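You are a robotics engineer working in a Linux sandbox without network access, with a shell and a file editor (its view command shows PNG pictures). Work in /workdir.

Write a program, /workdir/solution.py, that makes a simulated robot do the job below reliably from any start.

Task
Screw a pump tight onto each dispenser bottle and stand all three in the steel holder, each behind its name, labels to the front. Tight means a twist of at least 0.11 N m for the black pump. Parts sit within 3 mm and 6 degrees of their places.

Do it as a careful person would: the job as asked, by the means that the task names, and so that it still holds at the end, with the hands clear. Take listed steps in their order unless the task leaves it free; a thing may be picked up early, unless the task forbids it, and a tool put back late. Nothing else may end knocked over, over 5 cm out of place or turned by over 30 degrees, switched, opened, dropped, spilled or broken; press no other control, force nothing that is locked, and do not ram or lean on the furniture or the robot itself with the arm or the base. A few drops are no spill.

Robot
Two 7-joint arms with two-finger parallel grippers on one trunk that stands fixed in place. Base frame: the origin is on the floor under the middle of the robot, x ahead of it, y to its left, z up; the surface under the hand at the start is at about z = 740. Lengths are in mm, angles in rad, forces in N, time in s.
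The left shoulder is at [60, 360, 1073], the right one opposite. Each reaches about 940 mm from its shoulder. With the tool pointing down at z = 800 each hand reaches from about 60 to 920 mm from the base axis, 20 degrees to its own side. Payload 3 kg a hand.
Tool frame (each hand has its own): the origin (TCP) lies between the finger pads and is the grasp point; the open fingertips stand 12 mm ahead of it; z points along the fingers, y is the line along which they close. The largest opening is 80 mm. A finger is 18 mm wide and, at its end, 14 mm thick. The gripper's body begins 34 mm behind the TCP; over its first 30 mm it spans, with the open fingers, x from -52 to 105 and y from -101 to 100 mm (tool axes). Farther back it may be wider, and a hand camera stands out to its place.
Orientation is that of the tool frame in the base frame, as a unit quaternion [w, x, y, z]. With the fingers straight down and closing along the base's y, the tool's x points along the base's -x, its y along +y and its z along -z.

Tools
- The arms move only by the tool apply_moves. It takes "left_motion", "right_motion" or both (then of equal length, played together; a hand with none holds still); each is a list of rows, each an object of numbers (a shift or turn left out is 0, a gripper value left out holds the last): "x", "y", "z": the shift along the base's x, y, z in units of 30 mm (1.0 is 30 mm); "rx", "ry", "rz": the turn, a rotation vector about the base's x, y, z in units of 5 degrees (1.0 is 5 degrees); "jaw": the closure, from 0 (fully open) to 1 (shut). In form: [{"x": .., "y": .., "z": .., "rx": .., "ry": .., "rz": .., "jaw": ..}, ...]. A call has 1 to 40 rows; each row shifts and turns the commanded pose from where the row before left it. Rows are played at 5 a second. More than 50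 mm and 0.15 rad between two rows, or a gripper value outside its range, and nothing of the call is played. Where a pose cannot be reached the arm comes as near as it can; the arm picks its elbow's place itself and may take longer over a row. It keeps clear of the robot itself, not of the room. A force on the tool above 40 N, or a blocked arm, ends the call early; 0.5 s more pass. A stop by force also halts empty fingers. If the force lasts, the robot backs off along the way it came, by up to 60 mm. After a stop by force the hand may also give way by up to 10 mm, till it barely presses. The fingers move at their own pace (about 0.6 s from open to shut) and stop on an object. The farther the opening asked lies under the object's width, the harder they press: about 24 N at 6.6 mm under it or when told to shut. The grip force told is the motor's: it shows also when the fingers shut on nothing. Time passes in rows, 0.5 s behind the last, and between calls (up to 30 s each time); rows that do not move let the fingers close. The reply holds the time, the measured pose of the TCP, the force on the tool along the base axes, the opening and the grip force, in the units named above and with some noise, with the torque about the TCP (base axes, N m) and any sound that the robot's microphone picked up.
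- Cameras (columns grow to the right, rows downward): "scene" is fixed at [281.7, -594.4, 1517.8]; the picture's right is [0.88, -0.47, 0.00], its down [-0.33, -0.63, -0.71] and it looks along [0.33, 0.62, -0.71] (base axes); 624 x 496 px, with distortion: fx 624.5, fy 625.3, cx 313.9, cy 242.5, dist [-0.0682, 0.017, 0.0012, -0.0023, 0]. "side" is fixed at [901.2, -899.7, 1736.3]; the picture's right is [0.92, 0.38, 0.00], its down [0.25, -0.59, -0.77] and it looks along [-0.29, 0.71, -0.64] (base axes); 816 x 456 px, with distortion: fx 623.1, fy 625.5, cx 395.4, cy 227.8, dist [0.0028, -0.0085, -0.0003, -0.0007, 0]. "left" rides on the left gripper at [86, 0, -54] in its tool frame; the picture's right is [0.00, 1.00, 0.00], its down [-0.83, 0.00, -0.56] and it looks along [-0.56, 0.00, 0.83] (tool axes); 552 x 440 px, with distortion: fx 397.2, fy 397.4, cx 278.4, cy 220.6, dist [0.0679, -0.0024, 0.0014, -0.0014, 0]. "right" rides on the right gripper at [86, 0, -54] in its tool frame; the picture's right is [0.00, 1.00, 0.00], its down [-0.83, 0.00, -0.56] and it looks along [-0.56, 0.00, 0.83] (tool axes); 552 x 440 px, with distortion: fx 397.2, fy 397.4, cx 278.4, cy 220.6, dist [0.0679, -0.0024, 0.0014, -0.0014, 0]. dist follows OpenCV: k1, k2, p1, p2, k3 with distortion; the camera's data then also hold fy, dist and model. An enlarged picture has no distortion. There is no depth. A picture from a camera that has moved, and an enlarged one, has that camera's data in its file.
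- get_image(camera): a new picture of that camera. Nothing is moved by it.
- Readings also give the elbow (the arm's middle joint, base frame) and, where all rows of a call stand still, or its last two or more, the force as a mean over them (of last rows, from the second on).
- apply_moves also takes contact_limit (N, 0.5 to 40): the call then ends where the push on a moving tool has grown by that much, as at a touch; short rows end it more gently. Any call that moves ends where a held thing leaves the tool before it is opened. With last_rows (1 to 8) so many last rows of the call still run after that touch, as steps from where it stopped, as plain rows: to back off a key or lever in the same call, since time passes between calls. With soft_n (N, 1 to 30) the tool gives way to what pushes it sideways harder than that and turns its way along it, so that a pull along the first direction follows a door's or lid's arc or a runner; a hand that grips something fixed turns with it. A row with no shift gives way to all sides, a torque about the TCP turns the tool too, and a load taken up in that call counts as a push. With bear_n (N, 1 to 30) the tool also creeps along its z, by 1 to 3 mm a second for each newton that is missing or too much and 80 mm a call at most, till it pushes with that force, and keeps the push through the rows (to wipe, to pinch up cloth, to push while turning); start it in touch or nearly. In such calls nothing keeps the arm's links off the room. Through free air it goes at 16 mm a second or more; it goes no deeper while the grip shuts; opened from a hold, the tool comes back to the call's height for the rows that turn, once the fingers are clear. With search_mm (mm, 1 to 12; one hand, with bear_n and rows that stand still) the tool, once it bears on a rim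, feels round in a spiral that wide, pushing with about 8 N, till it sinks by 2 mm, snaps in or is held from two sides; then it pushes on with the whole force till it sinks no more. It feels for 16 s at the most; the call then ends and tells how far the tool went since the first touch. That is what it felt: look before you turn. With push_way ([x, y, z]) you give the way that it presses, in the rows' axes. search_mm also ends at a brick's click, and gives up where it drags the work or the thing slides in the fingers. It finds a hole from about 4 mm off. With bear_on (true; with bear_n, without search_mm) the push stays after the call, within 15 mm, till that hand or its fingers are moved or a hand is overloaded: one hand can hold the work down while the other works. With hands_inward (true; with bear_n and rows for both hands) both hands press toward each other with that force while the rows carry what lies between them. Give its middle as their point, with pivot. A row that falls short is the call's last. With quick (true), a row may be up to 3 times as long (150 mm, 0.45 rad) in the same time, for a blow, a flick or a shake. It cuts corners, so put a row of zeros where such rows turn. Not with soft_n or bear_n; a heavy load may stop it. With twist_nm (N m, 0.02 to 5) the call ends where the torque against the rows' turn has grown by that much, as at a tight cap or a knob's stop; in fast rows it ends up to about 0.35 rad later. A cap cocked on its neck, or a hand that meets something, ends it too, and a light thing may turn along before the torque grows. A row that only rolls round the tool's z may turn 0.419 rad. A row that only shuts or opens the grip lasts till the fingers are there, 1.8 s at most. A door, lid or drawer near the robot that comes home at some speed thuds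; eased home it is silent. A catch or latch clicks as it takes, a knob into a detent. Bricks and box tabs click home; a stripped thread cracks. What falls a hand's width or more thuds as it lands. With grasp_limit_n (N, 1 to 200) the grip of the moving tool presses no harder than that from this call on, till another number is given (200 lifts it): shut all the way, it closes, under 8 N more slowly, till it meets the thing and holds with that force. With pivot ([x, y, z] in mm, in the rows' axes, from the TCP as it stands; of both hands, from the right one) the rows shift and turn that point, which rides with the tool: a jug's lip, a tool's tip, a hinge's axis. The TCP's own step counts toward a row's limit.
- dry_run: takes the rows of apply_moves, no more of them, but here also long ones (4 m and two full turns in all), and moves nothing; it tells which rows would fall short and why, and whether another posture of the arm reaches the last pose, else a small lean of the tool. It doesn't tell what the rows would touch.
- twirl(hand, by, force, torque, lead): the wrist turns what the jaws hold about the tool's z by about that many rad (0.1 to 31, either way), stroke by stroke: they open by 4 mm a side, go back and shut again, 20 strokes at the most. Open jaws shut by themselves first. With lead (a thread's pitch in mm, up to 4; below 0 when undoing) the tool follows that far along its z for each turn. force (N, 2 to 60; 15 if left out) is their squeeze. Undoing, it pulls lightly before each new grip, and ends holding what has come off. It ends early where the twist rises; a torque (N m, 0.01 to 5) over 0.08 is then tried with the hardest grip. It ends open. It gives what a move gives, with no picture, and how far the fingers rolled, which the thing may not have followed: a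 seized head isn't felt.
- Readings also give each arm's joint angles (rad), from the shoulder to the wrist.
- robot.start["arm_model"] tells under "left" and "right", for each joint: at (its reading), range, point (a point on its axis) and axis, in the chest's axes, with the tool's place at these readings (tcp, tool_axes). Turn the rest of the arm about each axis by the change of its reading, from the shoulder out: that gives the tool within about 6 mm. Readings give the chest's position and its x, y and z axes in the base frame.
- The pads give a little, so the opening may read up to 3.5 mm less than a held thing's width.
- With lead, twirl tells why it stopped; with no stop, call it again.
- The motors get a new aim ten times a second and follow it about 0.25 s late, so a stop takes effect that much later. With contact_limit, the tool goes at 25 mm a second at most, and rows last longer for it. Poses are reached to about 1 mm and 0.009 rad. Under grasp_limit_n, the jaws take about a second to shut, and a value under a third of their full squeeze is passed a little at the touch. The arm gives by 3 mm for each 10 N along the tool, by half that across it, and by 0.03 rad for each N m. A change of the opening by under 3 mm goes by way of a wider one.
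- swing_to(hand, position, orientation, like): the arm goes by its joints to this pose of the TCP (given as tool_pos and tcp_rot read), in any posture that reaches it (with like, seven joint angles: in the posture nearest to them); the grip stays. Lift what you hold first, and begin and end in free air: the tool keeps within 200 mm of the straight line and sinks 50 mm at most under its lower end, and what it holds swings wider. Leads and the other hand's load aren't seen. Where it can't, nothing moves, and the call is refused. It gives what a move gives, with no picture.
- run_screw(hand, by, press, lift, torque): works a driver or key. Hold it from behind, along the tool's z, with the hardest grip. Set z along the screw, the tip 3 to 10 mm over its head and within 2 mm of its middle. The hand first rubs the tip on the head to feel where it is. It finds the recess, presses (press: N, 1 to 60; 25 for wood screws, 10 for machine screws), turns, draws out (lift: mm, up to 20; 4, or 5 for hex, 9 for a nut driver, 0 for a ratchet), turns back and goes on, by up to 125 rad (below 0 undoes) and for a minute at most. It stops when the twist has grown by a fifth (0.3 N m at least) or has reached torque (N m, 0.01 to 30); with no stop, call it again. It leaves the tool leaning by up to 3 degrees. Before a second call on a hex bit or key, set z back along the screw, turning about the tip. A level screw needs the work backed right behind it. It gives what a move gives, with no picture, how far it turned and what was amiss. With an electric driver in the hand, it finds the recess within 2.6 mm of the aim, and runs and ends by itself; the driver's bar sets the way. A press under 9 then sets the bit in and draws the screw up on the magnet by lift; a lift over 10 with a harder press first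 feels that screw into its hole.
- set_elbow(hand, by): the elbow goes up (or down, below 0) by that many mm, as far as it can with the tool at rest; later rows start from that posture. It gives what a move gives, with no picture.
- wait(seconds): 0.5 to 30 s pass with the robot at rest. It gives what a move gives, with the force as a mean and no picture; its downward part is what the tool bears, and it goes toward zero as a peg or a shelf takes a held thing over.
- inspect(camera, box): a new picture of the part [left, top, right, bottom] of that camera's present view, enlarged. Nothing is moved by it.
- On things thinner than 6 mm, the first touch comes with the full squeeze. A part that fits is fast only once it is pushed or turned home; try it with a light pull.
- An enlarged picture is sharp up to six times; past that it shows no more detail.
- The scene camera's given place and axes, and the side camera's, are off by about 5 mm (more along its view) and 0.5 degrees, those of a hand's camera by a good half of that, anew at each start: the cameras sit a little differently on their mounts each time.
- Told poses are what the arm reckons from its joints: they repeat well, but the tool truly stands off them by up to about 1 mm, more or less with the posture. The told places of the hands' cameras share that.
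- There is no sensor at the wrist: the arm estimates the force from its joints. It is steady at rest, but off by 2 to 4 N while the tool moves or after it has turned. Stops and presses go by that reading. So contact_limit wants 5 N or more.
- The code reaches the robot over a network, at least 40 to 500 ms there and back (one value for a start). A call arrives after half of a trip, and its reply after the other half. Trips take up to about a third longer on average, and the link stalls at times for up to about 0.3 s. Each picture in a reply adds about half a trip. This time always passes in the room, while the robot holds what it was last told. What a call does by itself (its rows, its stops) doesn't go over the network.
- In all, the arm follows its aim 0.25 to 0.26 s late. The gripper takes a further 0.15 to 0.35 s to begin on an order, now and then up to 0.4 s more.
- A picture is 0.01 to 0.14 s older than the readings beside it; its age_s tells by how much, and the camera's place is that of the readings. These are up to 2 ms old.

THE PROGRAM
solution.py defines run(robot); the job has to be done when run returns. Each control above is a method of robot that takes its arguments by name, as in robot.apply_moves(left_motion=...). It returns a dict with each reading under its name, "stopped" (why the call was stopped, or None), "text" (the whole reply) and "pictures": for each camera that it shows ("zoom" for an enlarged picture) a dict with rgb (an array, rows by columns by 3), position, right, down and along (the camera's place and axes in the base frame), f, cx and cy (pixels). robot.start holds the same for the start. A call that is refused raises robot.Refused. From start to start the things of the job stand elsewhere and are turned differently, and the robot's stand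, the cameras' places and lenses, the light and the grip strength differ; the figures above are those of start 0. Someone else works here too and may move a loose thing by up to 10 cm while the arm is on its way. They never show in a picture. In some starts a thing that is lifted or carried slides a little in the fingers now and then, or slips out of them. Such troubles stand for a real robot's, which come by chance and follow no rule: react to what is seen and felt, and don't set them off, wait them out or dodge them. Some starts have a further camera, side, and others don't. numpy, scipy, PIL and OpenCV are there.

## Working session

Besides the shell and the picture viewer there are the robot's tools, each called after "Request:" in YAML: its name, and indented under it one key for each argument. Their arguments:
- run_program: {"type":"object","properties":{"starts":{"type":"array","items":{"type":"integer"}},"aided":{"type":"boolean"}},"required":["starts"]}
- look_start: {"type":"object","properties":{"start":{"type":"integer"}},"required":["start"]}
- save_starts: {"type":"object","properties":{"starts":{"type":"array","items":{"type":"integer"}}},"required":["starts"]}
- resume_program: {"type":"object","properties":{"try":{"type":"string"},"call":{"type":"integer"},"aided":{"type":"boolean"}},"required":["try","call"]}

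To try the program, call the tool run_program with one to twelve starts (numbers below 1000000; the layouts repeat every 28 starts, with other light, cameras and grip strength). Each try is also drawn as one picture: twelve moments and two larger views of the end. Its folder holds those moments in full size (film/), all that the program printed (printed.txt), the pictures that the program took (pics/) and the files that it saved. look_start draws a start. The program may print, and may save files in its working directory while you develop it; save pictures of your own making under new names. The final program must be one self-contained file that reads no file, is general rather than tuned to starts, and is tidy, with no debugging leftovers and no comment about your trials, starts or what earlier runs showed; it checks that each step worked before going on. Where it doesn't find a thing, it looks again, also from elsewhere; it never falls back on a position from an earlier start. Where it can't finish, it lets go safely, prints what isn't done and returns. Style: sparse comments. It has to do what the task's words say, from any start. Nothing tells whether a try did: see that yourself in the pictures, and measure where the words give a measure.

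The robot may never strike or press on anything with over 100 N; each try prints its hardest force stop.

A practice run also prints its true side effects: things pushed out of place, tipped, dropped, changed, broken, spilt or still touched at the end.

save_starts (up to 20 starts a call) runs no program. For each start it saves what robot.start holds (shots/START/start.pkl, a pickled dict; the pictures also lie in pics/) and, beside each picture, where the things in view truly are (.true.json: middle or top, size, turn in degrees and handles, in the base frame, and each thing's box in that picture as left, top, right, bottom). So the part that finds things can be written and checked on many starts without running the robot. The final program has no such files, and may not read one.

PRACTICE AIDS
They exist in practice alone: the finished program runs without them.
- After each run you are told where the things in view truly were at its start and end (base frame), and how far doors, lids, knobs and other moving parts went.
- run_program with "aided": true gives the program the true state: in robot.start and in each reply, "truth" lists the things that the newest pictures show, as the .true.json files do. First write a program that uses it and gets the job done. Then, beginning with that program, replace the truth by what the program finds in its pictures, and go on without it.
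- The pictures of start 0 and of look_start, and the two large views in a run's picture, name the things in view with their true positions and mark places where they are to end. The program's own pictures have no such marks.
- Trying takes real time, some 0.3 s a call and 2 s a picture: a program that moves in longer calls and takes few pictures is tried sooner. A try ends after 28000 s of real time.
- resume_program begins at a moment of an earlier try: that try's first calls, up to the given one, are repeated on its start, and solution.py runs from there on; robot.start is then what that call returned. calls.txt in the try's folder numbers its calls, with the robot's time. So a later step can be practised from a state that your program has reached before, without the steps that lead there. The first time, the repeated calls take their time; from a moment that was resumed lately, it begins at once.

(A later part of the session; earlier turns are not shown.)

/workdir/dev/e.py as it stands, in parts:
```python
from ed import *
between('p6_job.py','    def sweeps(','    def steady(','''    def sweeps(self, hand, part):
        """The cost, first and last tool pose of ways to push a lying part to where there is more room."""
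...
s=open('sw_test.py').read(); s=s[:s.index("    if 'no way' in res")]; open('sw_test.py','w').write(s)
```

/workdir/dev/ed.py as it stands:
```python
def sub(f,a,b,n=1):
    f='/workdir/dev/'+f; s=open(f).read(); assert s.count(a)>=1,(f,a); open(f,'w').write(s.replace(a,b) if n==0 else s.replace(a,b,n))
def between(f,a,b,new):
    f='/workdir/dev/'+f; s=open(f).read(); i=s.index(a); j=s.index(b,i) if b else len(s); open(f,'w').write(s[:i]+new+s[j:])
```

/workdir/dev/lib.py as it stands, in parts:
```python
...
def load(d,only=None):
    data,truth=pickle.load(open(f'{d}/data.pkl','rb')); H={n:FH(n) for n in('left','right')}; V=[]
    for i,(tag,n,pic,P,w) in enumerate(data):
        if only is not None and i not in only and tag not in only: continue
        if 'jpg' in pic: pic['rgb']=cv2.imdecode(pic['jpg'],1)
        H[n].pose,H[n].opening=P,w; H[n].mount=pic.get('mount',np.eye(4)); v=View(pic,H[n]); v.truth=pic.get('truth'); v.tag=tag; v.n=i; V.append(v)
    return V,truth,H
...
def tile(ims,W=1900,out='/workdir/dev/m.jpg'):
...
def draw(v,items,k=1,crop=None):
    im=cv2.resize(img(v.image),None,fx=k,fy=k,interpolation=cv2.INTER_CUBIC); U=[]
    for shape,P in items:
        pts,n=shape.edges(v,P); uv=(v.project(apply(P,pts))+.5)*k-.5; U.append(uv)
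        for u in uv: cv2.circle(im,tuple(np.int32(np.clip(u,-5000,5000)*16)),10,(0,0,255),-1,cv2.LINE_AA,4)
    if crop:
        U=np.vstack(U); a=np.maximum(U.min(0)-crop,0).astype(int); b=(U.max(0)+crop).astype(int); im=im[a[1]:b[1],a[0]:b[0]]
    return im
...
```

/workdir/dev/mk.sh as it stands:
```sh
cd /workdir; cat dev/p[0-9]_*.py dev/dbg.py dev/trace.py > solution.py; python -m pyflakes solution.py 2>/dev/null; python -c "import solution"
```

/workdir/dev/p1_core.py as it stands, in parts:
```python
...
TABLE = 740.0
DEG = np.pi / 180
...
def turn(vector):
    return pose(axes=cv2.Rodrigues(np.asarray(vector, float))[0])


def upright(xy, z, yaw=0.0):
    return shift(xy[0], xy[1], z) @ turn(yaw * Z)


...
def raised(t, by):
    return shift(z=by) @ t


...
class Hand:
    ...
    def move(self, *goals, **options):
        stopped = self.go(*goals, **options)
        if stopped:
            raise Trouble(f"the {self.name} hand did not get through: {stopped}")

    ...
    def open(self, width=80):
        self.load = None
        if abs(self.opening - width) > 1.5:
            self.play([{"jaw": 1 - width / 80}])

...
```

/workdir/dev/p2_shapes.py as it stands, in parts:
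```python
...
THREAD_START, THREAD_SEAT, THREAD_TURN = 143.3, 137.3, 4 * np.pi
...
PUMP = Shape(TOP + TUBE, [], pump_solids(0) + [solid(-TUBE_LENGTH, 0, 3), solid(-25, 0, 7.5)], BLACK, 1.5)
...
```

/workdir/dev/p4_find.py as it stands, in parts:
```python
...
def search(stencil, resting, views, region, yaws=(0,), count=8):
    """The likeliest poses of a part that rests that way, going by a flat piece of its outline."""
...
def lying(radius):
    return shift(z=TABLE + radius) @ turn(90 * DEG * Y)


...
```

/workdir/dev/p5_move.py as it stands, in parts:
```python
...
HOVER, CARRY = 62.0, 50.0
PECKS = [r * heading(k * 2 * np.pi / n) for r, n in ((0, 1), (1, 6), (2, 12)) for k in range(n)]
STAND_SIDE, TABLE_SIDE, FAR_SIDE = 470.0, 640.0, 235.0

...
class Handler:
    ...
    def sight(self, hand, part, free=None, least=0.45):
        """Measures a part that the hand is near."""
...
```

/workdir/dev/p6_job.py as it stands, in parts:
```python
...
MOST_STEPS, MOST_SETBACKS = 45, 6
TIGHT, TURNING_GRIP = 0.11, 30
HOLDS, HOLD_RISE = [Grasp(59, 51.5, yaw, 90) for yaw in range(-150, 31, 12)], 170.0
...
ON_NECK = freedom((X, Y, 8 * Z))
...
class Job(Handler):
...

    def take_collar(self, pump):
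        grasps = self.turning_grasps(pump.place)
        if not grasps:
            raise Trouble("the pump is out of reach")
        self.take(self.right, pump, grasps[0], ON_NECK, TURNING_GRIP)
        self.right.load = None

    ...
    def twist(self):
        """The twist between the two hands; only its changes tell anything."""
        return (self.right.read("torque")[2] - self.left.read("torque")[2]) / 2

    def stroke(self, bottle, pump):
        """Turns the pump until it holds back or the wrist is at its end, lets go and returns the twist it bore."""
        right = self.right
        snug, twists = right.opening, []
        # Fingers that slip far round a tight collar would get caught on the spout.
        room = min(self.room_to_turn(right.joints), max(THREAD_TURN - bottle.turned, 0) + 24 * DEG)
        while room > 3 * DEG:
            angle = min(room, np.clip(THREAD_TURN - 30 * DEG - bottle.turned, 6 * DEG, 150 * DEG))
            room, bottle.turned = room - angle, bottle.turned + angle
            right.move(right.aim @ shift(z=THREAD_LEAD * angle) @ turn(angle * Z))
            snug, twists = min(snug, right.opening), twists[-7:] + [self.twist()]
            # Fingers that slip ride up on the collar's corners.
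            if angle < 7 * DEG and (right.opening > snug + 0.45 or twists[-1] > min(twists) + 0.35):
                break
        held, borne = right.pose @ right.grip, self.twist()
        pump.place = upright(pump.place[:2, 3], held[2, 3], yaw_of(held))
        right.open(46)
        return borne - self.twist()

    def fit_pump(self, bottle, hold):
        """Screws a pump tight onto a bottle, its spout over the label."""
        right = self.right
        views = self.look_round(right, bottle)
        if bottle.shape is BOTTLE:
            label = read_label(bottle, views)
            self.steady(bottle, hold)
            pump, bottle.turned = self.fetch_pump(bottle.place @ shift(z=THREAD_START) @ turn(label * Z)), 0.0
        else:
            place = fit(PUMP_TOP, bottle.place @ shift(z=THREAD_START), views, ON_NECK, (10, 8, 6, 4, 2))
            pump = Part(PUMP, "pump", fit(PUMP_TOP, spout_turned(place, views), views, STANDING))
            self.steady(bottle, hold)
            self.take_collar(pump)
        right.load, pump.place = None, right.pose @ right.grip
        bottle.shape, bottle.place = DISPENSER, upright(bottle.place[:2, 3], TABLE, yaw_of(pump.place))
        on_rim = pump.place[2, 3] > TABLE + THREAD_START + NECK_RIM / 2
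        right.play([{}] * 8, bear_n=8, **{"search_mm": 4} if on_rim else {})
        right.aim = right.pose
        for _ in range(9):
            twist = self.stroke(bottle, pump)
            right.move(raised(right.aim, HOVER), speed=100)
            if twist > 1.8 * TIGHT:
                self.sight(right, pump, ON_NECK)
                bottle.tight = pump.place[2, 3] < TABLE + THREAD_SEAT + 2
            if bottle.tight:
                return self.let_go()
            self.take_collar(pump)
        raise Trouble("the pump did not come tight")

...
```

View /workdir/dev/m.jpg

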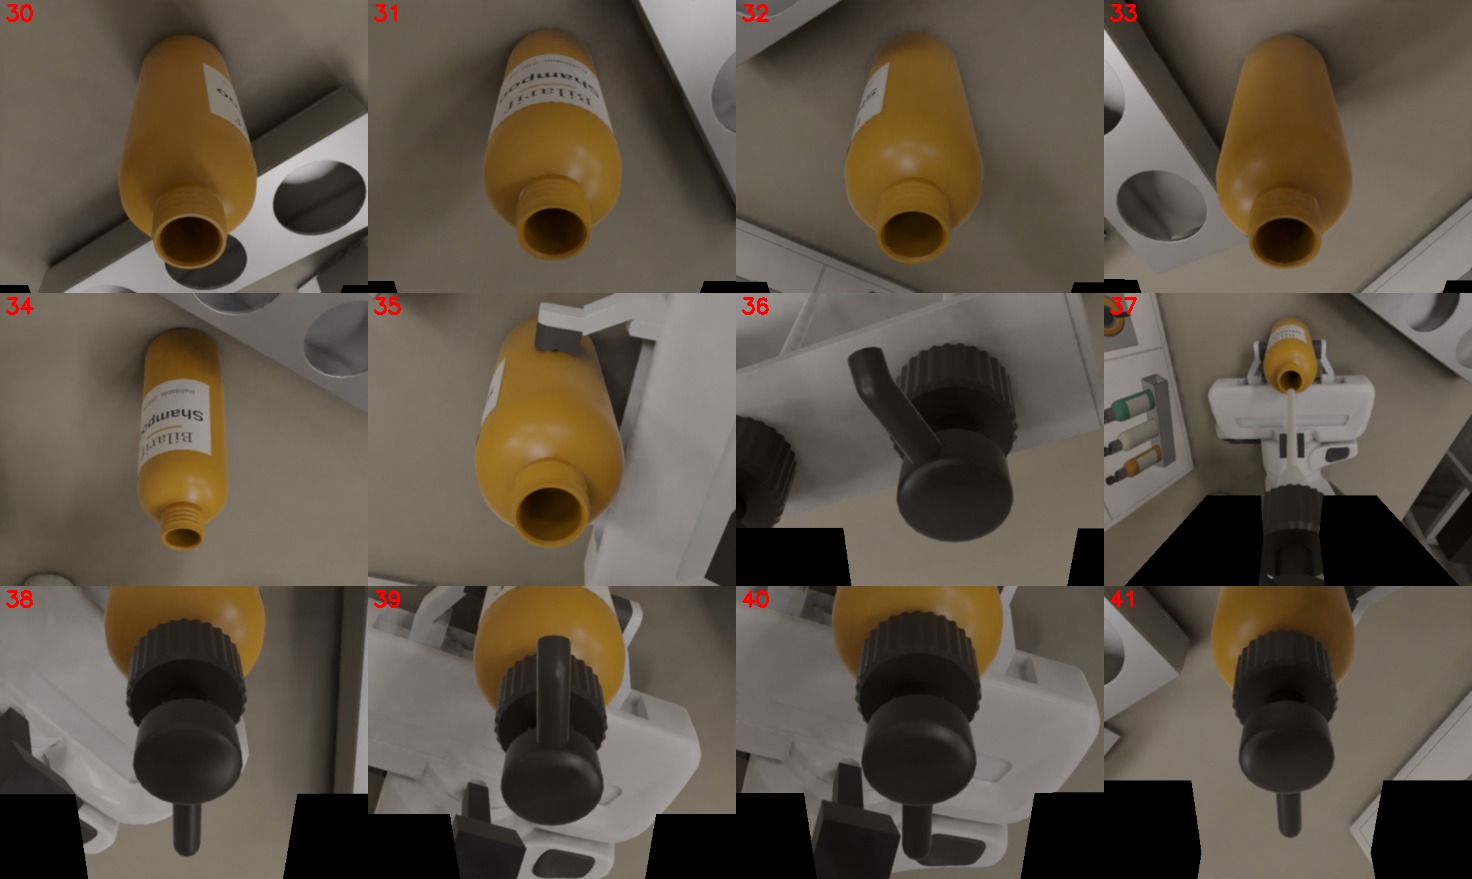

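```bash
cd /workdir; grep -a -B10 -A16 '^!! #548' runs/029_start122/log.txt | grep -a -v -e "force on the tool ch" -e "sight=>" -e "^Trying" | sed -e 's/holder.*shampoo/shampoo/' | cut -c1-230; cd dev; python3 - <<'E'
from ed import *
between('p6_job.py','        for _ in range(9):','            if bottle.tight:','''        twists = [0.0]
        for _ in range(10):
            twists.append(self.stroke(bottle, pump))
            right.move(raised(right.aim, HOVER), speed=100)
            # The twist is told roughly, so it counts only where it is ample or felt twice at the thread's end.
            if twists[-1] > 3 * TIGHT or min(twists[-2:]) > 1.5 * TIGHT and bottle.turned > THREAD_TURN:
                self.sight(right, pump, ON_NECK)
                bottle.tight = pump.place[2, 3] < TABLE + THREAD_SEAT + 2
''')
sub('p6_job.py','''            self.take_collar(pump)
        raise''','''            self.take_collar(pump, FIRM_GRIP if bottle.turned > THREAD_TURN else TURNING_GRIP)
        raise''')
sub('p6_job.py','def take_collar(self, pump):','def take_collar(self, pump, force=TURNING_GRIP):')
sub('p6_job.py','ON_NECK, TURNING_GRIP)','ON_NECK, force)')
sub('p6_job.py','TIGHT, TURNING_GRIP = 0.11, 30','TIGHT, TURNING_GRIP, FIRM_GRIP = 0.11, 30, 38')
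sub('p6_job.py','snug, twists = right.opening, []','snug, twists = right.opening, [self.twist()]')
E
```

```text
 feed=> #505 (432.8,234.1,740.3 60.2 t0.3) for (433.3,234.5,740.0 60.0) 
update=> v125-132 shampoo*(483.4,85.0,747.0 -143.3) conditi*(420.2,33.2,747.0 -140.7) shower (433.1,234.9,740.0 60.6) pump(415.3,-298.7,875.0 -71.8) 
fit_pump #525 v133 shower (433.1,234.9,740.0 60.6) G(z59 yaw246 lean90)
 look_round=> v133 shower (431.8,235.4,740.0 60.6) 0.92  mount [ 3.3  -0.5  -3.97] 
  label -6.6 rel -67.3
 steady #533 v137 shower (431.8,235.4,740.0 60.6) G(z59 yaw246 lean90)
 fetch_pump #548 v139 (430.2,236.3,883.3 -6.6)
  plan=> None 
!! #548 v139 sup 0.94 no pump can be taken from the rack
let_go #548 v139
update=> v139-146 shampoo*(483.4,85.8,747.0 -142.0) conditi*(420.0,33.7,747.0 -138.3) shower (418.0,239.9,740.0 -12.3) pump(415.7,-298.4,875.0 -71.9) 
bring_to_work #571 v147 shower (418.0,239.9,740.0 -12.3)
 plan=> [L,G(z122 yaw180 lean0),(433.3,234.5,740.0 -90.0)] 4s
 check_grip=> #583 v148 grip(-0.4,-0.6,123.8 -180.0) shower (432.7,233.0,788.5 -89.7 t0.6) w51.6  
 feed=> #587 (433.7,234.4,738.5 -90.2) for (433.3,234.5,740.0 -90.0) 
update=> v149-156 shampoo*(483.7,85.3,747.0 -141.4) conditi*(420.0,33.6,747.0 -138.1) shower (433.9,235.1,740.0 -68.7) pump(415.5,-298.8,875.0 -72.0) 
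bring_to_work #607 v157 shower (433.9,235.1,740.0 -68.7)
 plan=> [L,G(z122 yaw120 lean0),(433.3,206.9,740.0 -60.0)] 5s
      #613 t=1247.9 apply_moves stopped: stopped in row 4 (left hand): the held thing left the tool; the commanded pose is now the measured one ['stopped in row 4 (left hand): the held thing left the tool; the commanded pose is no
!! #613 v158 sup 0.83 the left hand did not get through: stopped in row 4 (left hand): the held thing left the tool; the commanded pose is now the measured one
```

```bash
cd /workdir; sed -i 's/470.0, 640.0, 235.0/470.0, 640.0, 243.0/' dev/p5_move.py; python3 - <<'E'
import re,glob,numpy as np
o=[]
for f in sorted(glob.glob('runs/02[689]_*/log.txt')):
    cur=None
    for l in open(f,errors='ignore'):
        m=re.match(r' steady #(\d+) v\d+ (.{7})\*?\(([-\d.]+),([-\d.]+).*yaw(\S+)',l)
        if m: cur=m
        if cur and l.startswith('update'):
            m=re.search(re.escape(cur[2])+r'\*?\(([-\d.]+),([-\d.]+)',l)
            if m: o.append((round(float(np.hypot(float(m[1])-float(cur[3]),float(m[2])-float(cur[4]))),1),f[5:-8],cur[1],cur[3],cur[4],cur[5]))
            cur=None
print(len(o),sorted(o)[::-1][:7])
E
cat runs/029_*/log.txt | grep -a " off #" | cut -c1-130 | awk '{k=$3; c[k]++} END{for(k in c) print k,c[k]}'; cat runs/029_*/log.txt | grep -a " off #" | python3 -c "
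import sys,re,numpy as np
L=[(np.abs(np.array(re.findall(r'\[(.*?)\]',l)[0].split(),float)).max(),l.strip()) for l in sys.stdin]
for a,l in sorted(L)[::-1][:8]: print(l[:140])"
```

```text
77 [(621.6, '026_start11', '564', '514.4', '124.0', '258'), (15.7, '026_start6', '85', '433.4', '125.2', '-90'), (15.5, '026_start22', '83', '594.6', '42.5', '258'), (14.7, '029_start126', '673', '514.7', '-96.8', '6'), (14.5, '029_start122', '533', '431.8', '235.4', '246'), (13.7, '029_start126', '86', '486.0', '-68.7', '-6'), (13.7, '028_start5', '699', '512.8', '41.6', '-78')]
right 37
off #355 right [-0.7   0.1  -5.96] [0.07 0.31 0.32] [ 0.73  0.51 -0.    1.65  0.    0.97  1.73]
off #131 right [-0.52 -0.41 -5.96] [-0.01 -0.12 -0.2 ] [ 1.09  0.06 -0.41  2.34  0.02  0.73  1.75]
off #123 right [-0.2  -0.7  -5.88] [-0.06 -0.06  0.21] [ 0.92  0.62 -0.33  1.51  0.22  1.04  1.63]
off #103 right [ 0.3  -0.5  -5.82] [-0.11 -0.21  0.17] [ 1.34  0.57 -0.46  1.62  0.28  1.01  1.52]
off #367 right [-0.13 -0.2  -5.77] [-0.14  0.08  0.04] [ 1.24  0.56 -0.62  1.72  0.37  0.98  1.45]
off #97 right [ 0.4  -0.71 -5.71] [-0.15 -0.06  0.57] [ 0.9   0.74 -0.11  1.28  0.08  1.12  1.55]
off #641 right [-0.21 -0.79 -5.51] [-0.14  0.35  0.5 ] [ 1.17  0.52 -0.47  1.72  0.27  0.98  1.52]
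off #134 right [-0.3  -0.2  -5.51] [ 0.11 -0.23  0.11] [ 0.99  0.56 -0.38  1.63  0.24  1.    1.65]
```

```bash
cd /workdir; cat > dev/disp.py <<'E'
import re,glob,sys,numpy as np
o=[]
for f in sorted(glob.glob(f'/workdir/runs/{sys.argv[1]}_*/log.txt')):
    cur=None
    for l in open(f,errors='ignore'):
        m=re.match(r' steady #(\d+) v\d+ (.{7})\*?\(([-\d.]+),([-\d.]+).*yaw(\S+)',l)
        if m: cur=m
        if cur and l.startswith('update'):
            m=re.search(re.escape(cur[2])+r'\*?\(([-\d.]+),([-\d.]+)',l)
            if m:
                d=complex(float(m[1])-float(cur[3]),float(m[2])-float(cur[4]))*np.exp(-1j*np.radians(float(cur[5])))
                o.append((round(abs(d)),round(d.real),round(d.imag),f.split('/')[-2],cur[1],cur[2],cur[5]))
            cur=None
print(len(o)); [print(*x) for x in sorted(o)[::-1] if x[0]>3]
E
python3 dev/disp.py '02[689]'; grep -a -A3 "let_go #" runs/029_start126/log.txt | head -5 | cut -c1-100;  grep -a -A3 "steady #86" runs/029_start126/log.txt | cut -c1-100
```

```text
77
622 555 279 026_start11 564 conditi 258
16 8 -14 026_start6 85 shampoo -90
16 -6 14 026_start22 83 shampoo 258
15 5 14 029_start126 673 conditi 6
15 2 -14 029_start122 533 shower  246
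14 2 -13 028_start5 699 shower  -78
14 -3 -13 029_start126 86 shampoo -6
12 -3 12 026_start3 351 shower  18
4 3 -3 029_start125 582 shower  6
4 -4 0 029_start132 89 shampoo -78
 let_go #182 v43
update=> v43-50 holder(645.5,25.2,740.0 -15.2) rack(635.7,-234.6,740.0 109.8) leaflet(811.2,163.7,74
stand #206 v51 shampoo*(481.6,-81.7,740.0 -39.1)
 look_round=> v51 shampoo*(481.2,-82.2,740.0 -39.3) 0.91  mount [-3.31  2.03  3.72] 
--
 steady #86 v34 shampoo(486.0,-68.7,740.0 -19.5) G(z59 yaw-6 lean90)
  sight=> v34 shampoo(485.2,-68.5,740.0 -19.5) 0.94  
  sight=> v35 shampoo(485.8,-67.6,740.0 -19.5) 0.87  
 fetch_pump #100 v36 (485.8,-67.6,883.3 -44.5)
```

```bash
cd /workdir; python3 - <<'E'
import re,glob,sys,numpy as np
o=[]
for f in sorted(glob.glob(f'/workdir/runs/02[689]_*/log.txt')):
    name=cur=None
    for l in open(f,errors='ignore'):
        m=re.match(r'bring_to_work #(\d+) v\d+ (.{7})',l)
        if m: name=m[2]
        m=re.match(r' feed=> #\d+ \(([-\d.]+),([-\d.]+)',l)
        if m and name: cur=m
        if l.startswith('update'):
            m=cur and re.search(re.escape(name)+r'\*?\(([-\d.]+),([-\d.]+)',l)
            if m: o.append(round(abs(complex(float(m[1])-float(cur[1]),float(m[2])-float(cur[2])))))
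            cur=name=None
print(sorted(o)[::-1])
E
sed -n 181,188p runs/029_start126/calls.txt; ls runs/029_start126/film | head -20; for s in 029_start126 029_start122 026_start6 026_start22 026_start3 028_start5 029_start119 029_start120 029_start124 029_start125 029_start127 029_start132; do echo -n "$s $(grep -a -o -m1 'gf[0-9.]*' runs/$s/log.txt); "; done
```

```text
[16, 6, 4, 4, 3, 3, 3, 3, 3, 3, 3, 3, 2, 2, 2, 2, 2, 2, 2, 2, 2, 2, 2, 2, 2, 2, 2, 2, 2, 2, 2, 2, 2, 2, 2, 2, 2, 2, 2, 1, 1, 1, 1, 1, 1, 1, 1, 1, 1, 1, 1, 1, 1, 1, 1, 1, 1, 1, 1, 1, 1, 1, 1, 1, 1, 1, 1, 0, 0, 0, 0]
181 367.1 s apply_moves
182 367.3 s inspect
183 368.8 s apply_moves
184 372.2 s swing_to
185 373.4 s apply_moves
186 376.9 s apply_moves
187 380.6 s swing_to
188 382.6 s swing_to
00_0s.png
01_71s.png
02_125s.png
03_181s.png
04_256s.png
05_359s.png
06_558s.png
07_768s.png
08_994s.png
09_1162s.png
10_1358s.png
11_1514s.png
029_start126 gf40.9; 029_start122 gf29.1; 026_start6 gf43.5; 026_start22 gf43.9; 026_start3 gf22.8; 028_start5 gf33.8; 029_start119 gf24.1; 029_start120 gf23.4; 029_start124 gf44.0; 029_start125 gf41.6; 029_start127 gf23.0; 029_start132 gf45.1; 
```

```bash
cd /workdir/dev; bash mk.sh; cat > sum.sh <<'E'
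cd /workdir; for d in runs/$1_*; do echo "== ${d#*start} $(grep -a 'stroke=>' $d/log.txt | awk '$4>718 || $3>0.16 {printf "%s@%s ",$3,$4}') $(grep -a -o 'heard: [a-z, ]*' $d/log.txt | tr '\n' ';')"; grep -a -e '^!!' -e 'Traceback' -e 'Not done' $d/log.txt | sed -e 's/did not get through: stopped//' -e 's/; the commanded.*//' -e 's/ sup [0-9.]*//' | cut -c1-135; grep -a "^Trying" $d/log.txt | grep -a -v -e "^Trying again: the" -e "^Trying again: no pump" -e "^Trying again: a label" | cut -c1-135; done
E
```

```text
(no output)
```

Request:
run_program:
  starts: [280,281,282,283,284,285,289,291,303,304,305,307]

```text
start 280: the program ran to its end; ended at 1483 s after 800 calls; force stops 0; side effects: none; picture: runs/030_start280/film.png
truly, at the start (base frame, mm): steel bottle holder middle [665.0, 154.0, 762.0], turned 143.0 degrees; shampoo dispenser bottle middle [471.0, 206.0, 816.0], turned -35.0 degrees; conditioner dispenser bottle middle [644.0, 314.0, 816.0], turned -80.0 degrees; shower gel dispenser bottle middle [457.0, 358.0, 816.0], turned -55.0 degrees; black pump middle [588.0, -18.0, 752.0], turned 61.0 degrees; black pump middle [623.0, -246.0, 834.0], turned -130.0 degrees; black pump middle [594.0, -308.0, 834.0], turned -110.0 degrees; white draining rack middle [632.0, -253.0, 807.0], turned -115.0 degrees
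truly, at the end (base frame, mm): steel bottle holder middle [665.0, 154.0, 762.0], turned 143.0 degrees; shampoo dispenser bottle middle [731.0, 104.0, 823.0], turned 144.0 degrees; conditioner dispenser bottle middle [666.0, 154.0, 823.0], turned 144.0 degrees; shower gel dispenser bottle middle [599.0, 204.0, 823.0], turned 142.0 degrees; black pump middle [606.0, 212.0, 843.0], turned 143.0 degrees; black pump middle [738.0, 113.0, 843.0], turned 143.0 degrees; black pump middle [673.0, 163.0, 843.0], turned 143.0 degrees

start 281: the program ran to its end; ended at 1229 s after 712 calls; force stops 0; side effects: none; picture: runs/030_start281/film.png
truly, at the start (base frame, mm): steel bottle holder middle [643.0, 67.0, 762.0], turned 50.0 degrees; shampoo dispenser bottle middle [545.0, 232.0, 816.0], turned 4.0 degrees; conditioner dispenser bottle middle [575.0, 418.0, 816.0], turned -168.0 degrees; shower gel dispenser bottle middle [430.0, 384.0, 816.0], turned -119.0 degrees; black pump middle [396.0, -111.0, 834.0], turned -77.0 degrees; black pump middle [400.0, -171.0, 834.0], turned -102.0 degrees; black pump middle [403.0, -240.0, 834.0], turned -82.0 degrees; white draining rack middle [411.0, -173.0, 807.0], turned -87.0 degrees; leaflet middle [899.0, 114.0, 873.0], turned -87.0 degrees
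truly, at the end (base frame, mm): steel bottle holder middle [643.0, 67.0, 762.0], turned 50.0 degrees; shampoo dispenser bottle middle [590.0, 5.0, 823.0], turned 49.0 degrees; conditioner dispenser bottle middle [642.0, 68.0, 823.0], turned 51.0 degrees; shower gel dispenser bottle middle [695.0, 130.0, 823.0], turned 50.0 degrees; black pump middle [599.0, -2.0, 843.0], turned 51.0 degrees; black pump middle [704.0, 123.0, 843.0], turned 52.0 degrees; black pump middle [650.0, 61.0, 843.0], turned 50.0 degrees

start 282: the program ran to its end; ended at 1920 s after 992 calls; force stops 0; side effects: none; picture: runs/030_start282/film.png
truly, at the start (base frame, mm): steel bottle holder middle [531.0, 8.0, 762.0], turned 59.0 degrees; shampoo dispenser bottle middle [589.0, 230.0, 816.0], turned -60.0 degrees; conditioner dispenser bottle middle [657.0, 317.0, 816.0], turned 78.0 degrees; shower gel dispenser bottle middle [447.0, 323.0, 816.0], turned 149.0 degrees; black pump middle [464.0, -188.0, 834.0], turned -88.0 degrees; black pump middle [456.0, -247.0, 834.0], turned -113.0 degrees; black pump middle [426.0, -382.0, 756.0], turned 174.0 degrees; white draining rack middle [466.0, -252.0, 807.0], turned -98.0 degrees; leaflet middle [834.0, -51.0, 873.0], turned -99.0 degrees
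truly, at the end (base frame, mm): steel bottle holder middle [531.0, 8.0, 762.0], turned 59.0 degrees; shampoo dispenser bottle middle [488.0, -62.0, 823.0], turned 58.0 degrees; conditioner dispenser bottle middle [532.0, 8.0, 823.0], turned 60.0 degrees; shower gel dispenser bottle middle [573.0, 77.0, 823.0], turned 59.0 degrees; black pump middle [498.0, -68.0, 843.0], turned 58.0 degrees; black pump middle [541.0, 2.0, 843.0], turned 58.0 degrees; black pump middle [582.0, 71.0, 843.0], turned 58.0 degrees; white draining rack middle [472.0, -254.0, 807.0], turned -95.0 degrees

start 283: the program ran to its end; ended at 1479 s after 792 calls; force stops 0; side effects: none; picture: runs/030_start283/film.png
truly, at the start (base frame, mm): steel bottle holder middle [543.0, 137.0, 762.0], turned 135.0 degrees; shampoo dispenser bottle middle [651.0, 300.0, 816.0], turned -14.0 degrees; conditioner dispenser bottle middle [719.0, 458.0, 816.0], turned -61.0 degrees; shower gel dispenser bottle middle [460.0, 417.0, 816.0], turned -96.0 degrees; black pump middle [543.0, -58.0, 834.0], turned -90.0 degrees; black pump middle [532.0, -117.0, 834.0], turned -115.0 degrees; black pump middle [532.0, -288.0, 752.0], turned -87.0 degrees; white draining rack middle [542.0, -122.0, 807.0], turned -100.0 degrees
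truly, at the end (base frame, mm): steel bottle holder middle [543.0, 137.0, 762.0], turned 135.0 degrees; shampoo dispenser bottle middle [600.0, 78.0, 823.0], turned 135.0 degrees; conditioner dispenser bottle middle [542.0, 136.0, 823.0], turned 135.0 degrees; shower gel dispenser bottle middle [485.0, 195.0, 823.0], turned 135.0 degrees; black pump middle [493.0, 203.0, 843.0], turned 135.0 degrees; black pump middle [608.0, 86.0, 843.0], turned 134.0 degrees; black pump middle [550.0, 144.0, 843.0], turned 134.0 degrees

start 284: the program ran to its end; ended at 1391 s after 818 calls; force stops 0; side effects: none; picture: runs/030_start284/film.png
truly, at the start (base frame, mm): steel bottle holder middle [625.0, 95.0, 762.0], turned 68.0 degrees; shampoo dispenser bottle middle [432.0, 233.0, 816.0], turned -31.0 degrees; conditioner dispenser bottle middle [635.0, 416.0, 816.0], turned 119.0 degrees; shower gel dispenser bottle middle [532.0, 392.0, 816.0], turned 156.0 degrees; black pump middle [568.0, -182.0, 834.0], turned -92.0 degrees; black pump middle [556.0, -241.0, 834.0], turned -117.0 degrees; black pump middle [536.0, -379.0, 752.0], turned 69.0 degrees; white draining rack middle [565.0, -246.0, 807.0], turned -102.0 degrees
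truly, at the end (base frame, mm): steel bottle holder middle [625.0, 95.0, 762.0], turned 68.0 degrees; shampoo dispenser bottle middle [593.0, 19.0, 823.0], turned 67.0 degrees; conditioner dispenser bottle middle [625.0, 95.0, 823.0], turned 69.0 degrees; shower gel dispenser bottle middle [656.0, 172.0, 823.0], turned 68.0 degrees; black pump middle [603.0, 15.0, 843.0], turned 66.0 degrees; black pump middle [666.0, 168.0, 843.0], turned 69.0 degrees; black pump middle [635.0, 91.0, 843.0], turned 68.0 degrees; white draining rack middle [565.0, -246.0, 807.0], turned -102.0 degrees

start 285: the program ran to its end; ended at 1457 s after 860 calls; force stops 0; side effects: none; picture: runs/030_start285/film.png
truly, at the start (base frame, mm): steel bottle holder middle [647.0, 27.0, 762.0], turned -115.0 degrees; shampoo dispenser bottle middle [598.0, 211.0, 816.0], turned 74.0 degrees; conditioner dispenser bottle middle [647.0, 302.0, 816.0], turned -116.0 degrees; shower gel dispenser bottle middle [425.0, 355.0, 816.0], turned 75.0 degrees; black pump middle [606.0, -236.0, 834.0], turned -58.0 degrees; black pump middle [628.0, -292.0, 834.0], turned -83.0 degrees; black pump middle [694.0, -390.0, 752.0], turned -12.0 degrees; leaflet middle [915.0, 120.0, 873.0], turned -92.0 degrees; white draining rack middle [639.0, -290.0, 807.0], turned -68.0 degrees
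truly, at the end (base frame, mm): steel bottle holder middle [632.0, 87.0, 762.0], turned -121.0 degrees; shampoo dispenser bottle middle [674.0, 156.0, 823.0], turned -121.0 degrees; conditioner dispenser bottle middle [632.0, 87.0, 823.0], turned -120.0 degrees; shower gel dispenser bottle middle [588.0, 17.0, 823.0], turned -122.0 degrees; black pump middle [664.0, 162.0, 843.0], turned -122.0 degrees; black pump middle [623.0, 93.0, 843.0], turned -121.0 degrees; black pump middle [579.0, 23.0, 843.0], turned -122.0 degrees; white draining rack middle [639.0, -290.0, 807.0], turned -68.0 degrees

start 289: the program ran to its end; ended at 1499 s after 789 calls; force stops 0; side effects: none; picture: runs/030_start289/film.png
truly, at the start (base frame, mm): steel bottle holder middle [523.0, 68.0, 762.0], turned 42.0 degrees; shampoo dispenser bottle middle [401.0, 253.0, 816.0], turned 91.0 degrees; conditioner dispenser bottle middle [525.0, 242.0, 816.0], turned -84.0 degrees; shower gel dispenser bottle middle [365.0, 375.0, 816.0], turned 105.0 degrees; black pump middle [383.0, -215.0, 834.0], turned -72.0 degrees; black pump middle [391.0, -275.0, 834.0], turned -97.0 degrees; black pump middle [400.0, -431.0, 752.0], turned 85.0 degrees; white draining rack middle [402.0, -276.0, 807.0], turned -82.0 degrees; leaflet middle [792.0, -46.0, 873.0], turned -91.0 degrees
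truly, at the end (base frame, mm): steel bottle holder middle [511.0, -19.0, 762.0], turned 44.0 degrees; shampoo dispenser bottle middle [452.0, -76.0, 823.0], turned 44.0 degrees; conditioner dispenser bottle middle [510.0, -18.0, 823.0], turned 45.0 degrees; shower gel dispenser bottle middle [570.0, 39.0, 823.0], turned 45.0 degrees; black pump middle [518.0, -26.0, 843.0], turned 45.0 degrees; black pump middle [460.0, -84.0, 843.0], turned 44.0 degrees; black pump middle [578.0, 31.0, 843.0], turned 45.0 degrees; white draining rack middle [402.0, -276.0, 807.0], turned -82.0 degrees

start 291: the program ran to its end; ended at 1392 s after 778 calls; force stops 0; side effects: none; picture: runs/030_start291/film.png
truly, at the start (base frame, mm): steel bottle holder middle [497.0, -32.0, 762.0], turned 17.0 degrees; shampoo dispenser bottle middle [531.0, 182.0, 816.0], turned 21.0 degrees; conditioner dispenser bottle middle [447.0, 253.0, 816.0], turned 60.0 degrees; shower gel dispenser bottle middle [323.0, 244.0, 816.0], turned 10.0 degrees; black pump middle [514.0, -269.0, 752.0], turned 133.0 degrees; black pump middle [478.0, -398.0, 834.0], turned -119.0 degrees; black pump middle [460.0, -464.0, 834.0], turned -99.0 degrees; white draining rack middle [487.0, -403.0, 807.0], turned -104.0 degrees
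truly, at the end (base frame, mm): steel bottle holder middle [497.0, -32.0, 762.0], turned 17.0 degrees; shampoo dispenser bottle middle [419.0, -56.0, 823.0], turned 17.0 degrees; conditioner dispenser bottle middle [496.0, -32.0, 823.0], turned 19.0 degrees; shower gel dispenser bottle middle [576.0, -7.0, 823.0], turned 17.0 degrees; black pump middle [499.0, -42.0, 843.0], turned 16.0 degrees; black pump middle [422.0, -66.0, 843.0], turned 17.0 degrees; black pump middle [579.0, -17.0, 843.0], turned 17.0 degrees; white draining rack middle [487.0, -403.0, 807.0], turned -104.0 degrees

start 303: the program ran to its end; ended at 1777 s after 921 calls; force stops 0; side effects: none; picture: runs/030_start303/film.png
truly, at the start (base frame, mm): steel bottle holder middle [764.0, 119.0, 762.0], turned 88.0 degrees; shampoo dispenser bottle middle [528.0, 166.0, 816.0], turned 134.0 degrees; conditioner dispenser bottle middle [660.0, 381.0, 816.0], turned -146.0 degrees; shower gel dispenser bottle middle [649.0, 279.0, 816.0], turned -48.0 degrees; black pump middle [676.0, -48.0, 752.0], turned -69.0 degrees; black pump middle [690.0, -283.0, 834.0], turned -85.0 degrees; black pump middle [714.0, -348.0, 834.0], turned -65.0 degrees; white draining rack middle [701.0, -282.0, 807.0], turned -70.0 degrees
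truly, at the end (base frame, mm): steel bottle holder middle [764.0, 119.0, 762.0], turned 88.0 degrees; shampoo dispenser bottle middle [761.0, 37.0, 823.0], turned 88.0 degrees; conditioner dispenser bottle middle [764.0, 120.0, 823.0], turned 89.0 degrees; shower gel dispenser bottle middle [767.0, 201.0, 823.0], turned 88.0 degrees; black pump middle [775.0, 120.0, 843.0], turned 89.0 degrees; black pump middle [772.0, 37.0, 843.0], turned 87.0 degrees; black pump middle [778.0, 201.0, 843.0], turned 88.0 degrees

start 304: the program ran to its end; ended at 1544 s after 844 calls; force stops 0; side effects: none; picture: runs/030_start304/film.png
truly, at the start (base frame, mm): steel bottle holder middle [593.0, 59.0, 762.0], turned 175.0 degrees; shampoo dispenser bottle middle [530.0, 234.0, 816.0], turned 115.0 degrees; conditioner dispenser bottle middle [631.0, 423.0, 816.0], turned -141.0 degrees; shower gel dispenser bottle middle [442.0, 295.0, 816.0], turned 40.0 degrees; black pump middle [482.0, -56.0, 752.0], turned -115.0 degrees; black pump middle [444.0, -187.0, 834.0], turned -120.0 degrees; black pump middle [425.0, -254.0, 834.0], turned -100.0 degrees; white draining rack middle [453.0, -193.0, 807.0], turned -105.0 degrees
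truly, at the end (base frame, mm): steel bottle holder middle [593.0, 59.0, 762.0], turned 175.0 degrees; shampoo dispenser bottle middle [674.0, 52.0, 823.0], turned 174.0 degrees; conditioner dispenser bottle middle [594.0, 58.0, 823.0], turned 176.0 degrees; shower gel dispenser bottle middle [511.0, 67.0, 823.0], turned 175.0 degrees; black pump middle [595.0, 69.0, 843.0], turned 174.0 degrees; black pump middle [675.0, 63.0, 843.0], turned 175.0 degrees; black pump middle [512.0, 78.0, 843.0], turned 176.0 degrees

start 305: the program ran to its end; ended at 1268 s after 745 calls; force stops 0; side effects: none; picture: runs/030_start305/film.png
truly, at the start (base frame, mm): steel bottle holder middle [529.0, 74.0, 762.0], turned -33.0 degrees; shampoo dispenser bottle middle [493.0, 271.0, 816.0], turned -42.0 degrees; conditioner dispenser bottle middle [593.0, 334.0, 816.0], turned -122.0 degrees; shower gel dispenser bottle middle [522.0, 457.0, 816.0], turned 96.0 degrees; black pump middle [585.0, -221.0, 834.0], turned -116.0 degrees; black pump middle [549.0, -270.0, 834.0], turned -141.0 degrees; black pump middle [508.0, -325.0, 834.0], turned -121.0 degrees; white draining rack middle [556.0, -278.0, 807.0], turned -126.0 degrees
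truly, at the end (base frame, mm): steel bottle holder middle [529.0, 74.0, 762.0], turned -33.0 degrees; shampoo dispenser bottle middle [460.0, 119.0, 823.0], turned -33.0 degrees; conditioner dispenser bottle middle [529.0, 73.0, 823.0], turned -33.0 degrees; shower gel dispenser bottle middle [598.0, 30.0, 823.0], turned -33.0 degrees; black pump middle [454.0, 110.0, 843.0], turned -33.0 degrees; black pump middle [523.0, 64.0, 843.0], turned -34.0 degrees; black pump middle [592.0, 20.0, 843.0], turned -33.0 degrees; white draining rack middle [556.0, -278.0, 807.0], turned -126.0 degrees

start 307: the program ran to its end; ended at 1097 s after 692 calls; force stops 0; side effects: none; picture: runs/030_start307/film.png
truly, at the start (base frame, mm): steel bottle holder middle [493.0, 32.0, 762.0], turned 136.0 degrees; shampoo dispenser bottle middle [466.0, 195.0, 816.0], turned 17.0 degrees; conditioner dispenser bottle middle [492.0, 415.0, 816.0], turned -87.0 degrees; shower gel dispenser bottle middle [318.0, 416.0, 816.0], turned 165.0 degrees; black pump middle [523.0, -171.0, 834.0], turned -114.0 degrees; black pump middle [489.0, -222.0, 834.0], turned -139.0 degrees; black pump middle [451.0, -278.0, 834.0], turned -119.0 degrees; white draining rack middle [497.0, -230.0, 807.0], turned -124.0 degrees; leaflet middle [779.0, -29.0, 873.0], turned -83.0 degrees
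truly, at the end (base frame, mm): steel bottle holder middle [493.0, 32.0, 762.0], turned 136.0 degrees; shampoo dispenser bottle middle [553.0, -24.0, 823.0], turned 136.0 degrees; conditioner dispenser bottle middle [493.0, 31.0, 823.0], turned 138.0 degrees; shower gel dispenser bottle middle [434.0, 89.0, 823.0], turned 136.0 degrees; black pump middle [561.0, -17.0, 843.0], turned 136.0 degrees; black pump middle [501.0, 39.0, 843.0], turned 136.0 degrees; black pump middle [442.0, 97.0, 843.0], turned 137.0 degrees; white draining rack middle [497.0, -230.0, 807.0], turned -124.0 degrees
```

```bash
cd /workdir; bash dev/sum.sh 030; for s in 285 289; do grep -a -o -e "update=> v[0-9-]* holder([^)]*)" -e "^[a-z_]* #[0-9]*" runs/030_start$s/log.txt | sed 's/,740.0//' | head -12 | tr '\n' ';'; echo; done; python3 dev/disp.py 030
```

```text
== 280 0.17@744 0.39@756 0.23@732 0.35@756 0.10@744 0.25@768 0.33@786  
== 281 0.38@726 0.41@726 0.47@732  
== 282 0.23@720 0.61@732 0.48@726 0.36@726  
!! #301 v81 the left hand  in row 7 (left hand): the held thing left the tool
!! #336 v90 the left hand  in row 2 (left hand): the held thing left the tool
!! #573 v150 the pump is not where it was
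!! #600 v159 the pump is not where it was
!! #627 v168 the pump is not where it was
!! #654 v177 the pump is not where it was
== 283 0.37@732 0.38@729 0.33@732 0.28@756  
== 284 0.43@726 0.44@726 0.31@720 0.55@726  
!! #467 v112 there is no free way for the left hand
!! #547 v131 the left hand  in row 7 (left hand): the held thing left the tool
== 285 0.46@726 0.40@726 0.45@735  
Trying again: it found no way there; nothing moved.
== 289 0.18@738 0.41@756 0.07@738 0.35@756 0.57@726  
!! #257 v64 the left hand  in row 1 (left hand): the held thing left the tool
== 291 0.33@724 0.35@730 0.35@726 0.38@738  
== 303 0.20@714 0.29@732 0.29@732 0.26@756 0.24@732 0.35@756  
!! #534 v125 the left hand  in row 6 (left hand): the held thing left the tool
!! #713 v141 the pump met something on its way down
== 304 0.50@726 0.37@726 0.29@720 0.47@726  
!! #550 v134 the left hand  in row 7 (left hand): the held thing left the tool
!! #582 v143 the left hand  in row 4 (left hand): the held thing left the tool
== 305 0.17@708 0.38@732 0.34@724 0.40@726  
== 307 0.17@690 0.20@732 0.51@732 0.04@744 0.44@750  
!! #471 v113 the left hand  in row 7 (left hand): the held thing left the tool
update=> v2-9 holder(647.3,31.4 64.9);true_up #19;true_up #28;read_holder #37;bring_to_work #43;update=> v22-29 holder(648.0,26.6 -114.9);fit_pump #79;update=> v43-50 holder(633.2,86.8 -121.0);stand #210;update=> v64-71 holder(633.2,86.8 -121.1);bring_to_work #275;update=> v74-81 holder(633.4,86.7 -121.1);
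update=> v2-9 holder(520.6,65.6 42.4);true_up #19;true_up #28;read_holder #37;fit_pump #40;update=> v33-40 holder(510.5,-19.4 44.2);stand #183;update=> v54-61 holder(510.3,-19.2 44.2);bring_to_work #248;let_go #257;update=> v64-71 holder(510.3,-19.3 44.2);bring_to_work #280;
37
15 -6 13 030_start283 583 conditi 6
14 1 14 030_start304 83 shampoo 222
14 -2 14 030_start289 48 conditi 246
14 -3 13 030_start282 100 shampoo -66
13 1 13 030_start285 87 shampoo 6
```

```bash
cd /workdir; grep -a -B4 -A34 '^!! #573' runs/030_start282/log.txt | grep -a -v -e "force on the tool ch" -e "^Trying" -e "^let_go" | sed -e 's/holder([^)]*)//' -e 's/leaflet.*shower [^p]*//' | cut -c1-170; grep -a -o "update=> v[0-9-]* holder([^)]*) rack([^)]*)" runs/030_start282/log.txt | sed -e 's/holder([^)]*)//' -e 's/update=>//' | tr '\n' ';'
```

```text
hang_up #569 v149 pump(420.1,-341.5,757.4 ax87.2 roll113)
 plan=> None 
 lay_handy #569 v149 pump(420.1,-341.5,757.4 ax87.2 roll113)
  plan=> [R,G(z-61 yaw180 lean-110),(613.9,-377.1,758.6 ax145.0 roll-0)] 
!! #573 v150 sup 0.36 the pump is not where it was
update=> v150-157  rack(465.5,-251.8,740.0 81.6) pump(420.0,-341.4,757.3 ax87.1 roll108) 
hang_up #596 v158 pump(420.0,-341.4,757.3 ax87.1 roll108)
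 plan=> None 
 lay_handy #596 v158 pump(420.0,-341.4,757.3 ax87.1 roll108)
  plan=> [R,G(z-85 yaw180 lean-90),(633.3,-400.0,758.6 ax180.0 roll-0)] 
!! #600 v159 sup 0.40 the pump is not where it was
update=> v159-166  rack(465.8,-251.7,740.0 81.6) pump(420.4,-340.4,756.3 ax87.0 roll109) 
hang_up #623 v167 pump(420.4,-340.4,756.3 ax87.0 roll109)
 plan=> None 
 lay_handy #623 v167 pump(420.4,-340.4,756.3 ax87.0 roll109)
  plan=> [R,G(z-61 yaw180 lean-110),(640.6,-377.1,758.6 ax145.0 roll-0)] 
!! #627 v168 sup 0.33 the pump is not where it was
update=> v168-175  rack(465.9,-251.8,740.0 81.6) pump(420.2,-341.5,757.1 ax87.1 roll104) 10s
hang_up #650 v176 pump(420.2,-341.5,757.1 ax87.1 roll104)
 plan=> None 
 lay_handy #650 v176 pump(420.2,-341.5,757.1 ax87.1 roll104)
  plan=> [R,G(z-61 yaw180 lean-110),(633.3,-400.0,758.6 ax180.0 roll-0)] 
!! #654 v177 sup 0.35 the pump is not where it was
update=> v177-184  rack(465.7,-251.7,740.0 81.6) pump(419.8,-341.2,757.1 ax87.2 roll111) 
hang_up #677 v185 pump(419.8,-341.2,757.1 ax87.2 roll111)
 plan=> None 
 lay_handy #677 v185 pump(419.8,-341.2,757.1 ax87.2 roll111)
  plan=> [R,G(z-110 yaw180 lean-90),(606.7,-400.0,758.6 ax180.0 roll-0)] 
  sight=> v185 pump(423.7,-344.7,757.1 ax84.9 roll111) 0.47  
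  check_grip=> #689 v185 grip(-110.0,-0.5,4.0 ax-179.8 roll-69) pump(606.8,-400.3,809.6 ax-179.8 roll111) w4.2  
  feed=> #692 (605.9,-400.4,754.9 ax-179.7 roll111) for (606.7,-400.0,758.6 ax180.0 roll111) 
 v2-9  rack(467.9,-250.6,740.0 81.7); v21-28  rack(464.1,-252.8,740.0 81.6); v21-36  rack(464.6,-252.4,740.0 81.5); v51-58  rack(465.5,-252.0,740.0 81.6); v72-79  rack(465.8,-252.3,740.0 81.6); v81-88  rack(465.6,-252.0,740.0 81.6); v90-97  rack(465.6,-252.0,740.0 81.6); v100-107  rack(465.9,-251.9,740.0 81.6); v120-127  rack(465.7,-251.8,740.0 81.6); v141-148  rack(465.9,-251.8,740.0 81.6); v150-157  rack(465.5,-251.8,740.0 81.6); v159-166  rack(465.8,-251.7,740.0 81.6); v168-175  rack(465.9,-251.8,740.0 81.6); v177-184  rack(465.7,-251.7,740.0 81.6); v186-193  rack(471.8,-254.0,740.0 84.7); v196-203  rack(471.7,-254.2,740.0 84.7); v206-213  rack(471.6,-254.1,740.0 84.7); v227-234  rack(471.0,-254.2,740.0 84.7); v248-255  rack(471.1,-254.2,740.0 84.8);
```

```bash
cd /workdir; grep -a -B4 '^!! #467' runs/030_start284/log.txt | cut -c1-250; grep -a -B70 -A4 '^!! #713' runs/030_start303/log.txt | grep -a -v -e "force on the tool ch" -e "^Trying" -e "^let_go" | sed -e 's/holder([^)]*)//' -e 's/leaflet.*shower [^p]*//' | cut -c1-150 | tail -24; grep -a -A6 '^hang_up' runs/030_start303/log.txt | grep -a -v -e "force on the tool ch" | cut -c1-150
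```

```text
update=> v103-110 holder(625.1,95.3,740.0 67.7) rack(567.4,-245.9,740.0 78.0) leaflet(789.3,40.7,740.0 -91.3) shampoo*(592.4,19.0,747.0 66.3) conditi(635.7,416.2,740.0 16.0) shower *(655.6,172.3,747.0 68.8) pump(579.6,-383.1,755.6 ax-20.1 roll-19) 
hang_up #450 v111 pump(579.6,-383.1,755.6 ax-20.1 roll-19)
 plan=> [R,G(z11 yaw0 lean65),(580.9,-182.3,883.0 -72.0)] 
 sight=> v111 pump(578.6,-383.1,755.6 ax-20.1 roll-21) 0.90  
!! #467 v112 sup 0.90 there is no free way for the left hand
 fetch_pump #576 v139 (619.8,62.9,883.3 139.8)
  plan=> [R,G(z16 yaw240 lean0),(619.8,62.9,943.3 139.8)] 
  sight=> v139 pump(679.4,-219.4,875.0 -12.9) 0.85  
  check_grip=> #589 v140 grip(-0.3,0.4,17.9 -119.6 t1.5) pump(619.8,63.3,1035.3 140.0 t1.2) w30.5  
    landed #601 12.8 at [620.4  63.1 916.6] 
    landed #607 12.5 at [621.2  63.6 916.9] 
    landed #615 12.4 at [620.8  64.2 916.7] 
    landed #623 13.0 at [620.   64.6 917. ] 
    landed #631 4.6 at [618.1  63.2 908.9] 
    landed #635 4.2 at [618.4  62.3 909. ] 
    landed #643 5.5 at [620.4  62.2 909.1] 
    landed #649 5.1 at [622.5  63.6 909.6] 
    landed #655 5.5 at [622.3  64.9 909.5] 
    landed #662 5.4 at [621.1  66.3 909.8] 
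    landed #669 6.2 at [620.1  66.5 910. ] 
    landed #673 5.3 at [618.4  65.6 909.9] 
    landed #677 5.8 at [617.3  64.7 909.7] 
    landed #685 5.5 at [617.4  63.9 909.7] 
    landed #689 5.9 at [617.6  61.8 910.1] 
    landed #695 5.3 at [618.6  60.9 910.2] 
    landed #701 5.9 at [620.2  60.4 910.6] 
    landed #705 7.4 at [621.1  61.3 910.6] 
    landed #712 6.8 at [622.2  61.8 910.9] 
!! #713 v141 sup 0.60 the pump met something on its way down
hang_up #475 v114 pump(643.8,-71.7,757.6 ax-158.5 roll-25)
 plan=> [R,G(z11 yaw0 lean65),(680.6,-220.7,883.0 -39.5)] 
 sight=> v114 pump(640.6,-72.9,757.6 ax-158.2 roll-23) 0.82  
 check_grip=> #493 v115 grip(-9.8,0.6,11.6 -40.5 t60.3) pump(682.7,-223.0,1026.3 -16.7 t4.6) w30.8  
 feed=> #500 (679.7,-220.9,880.2 -16.9 t0.3) for (680.6,-220.7,883.0 -16.7) 
update=> v116-123 holder(766.4,119.4,740.0 87.8) rack(703.7,-281.2,740.0 110.6) leaflet(842.3,167.1,740.0 -96.0) shampoo*(762.6,37.5,747.0 -50.8) cond
bring_to_work #523 v124 conditi(662.5,381.2,740.0 -12.1)
```

```bash
cd /workdir/dev; python3 - <<'E'
from lib import *
V,_,H=load('../runs/030_start282',[145,149,158,185])
P=upright((420.1,-341.5),0,87.2*DEG)@lying(17.4)@turn(-111*DEG*Z)
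tile([draw(v,[(PUMP,P)],1) for v in V],1200)
E
```

```text
(no output)
```

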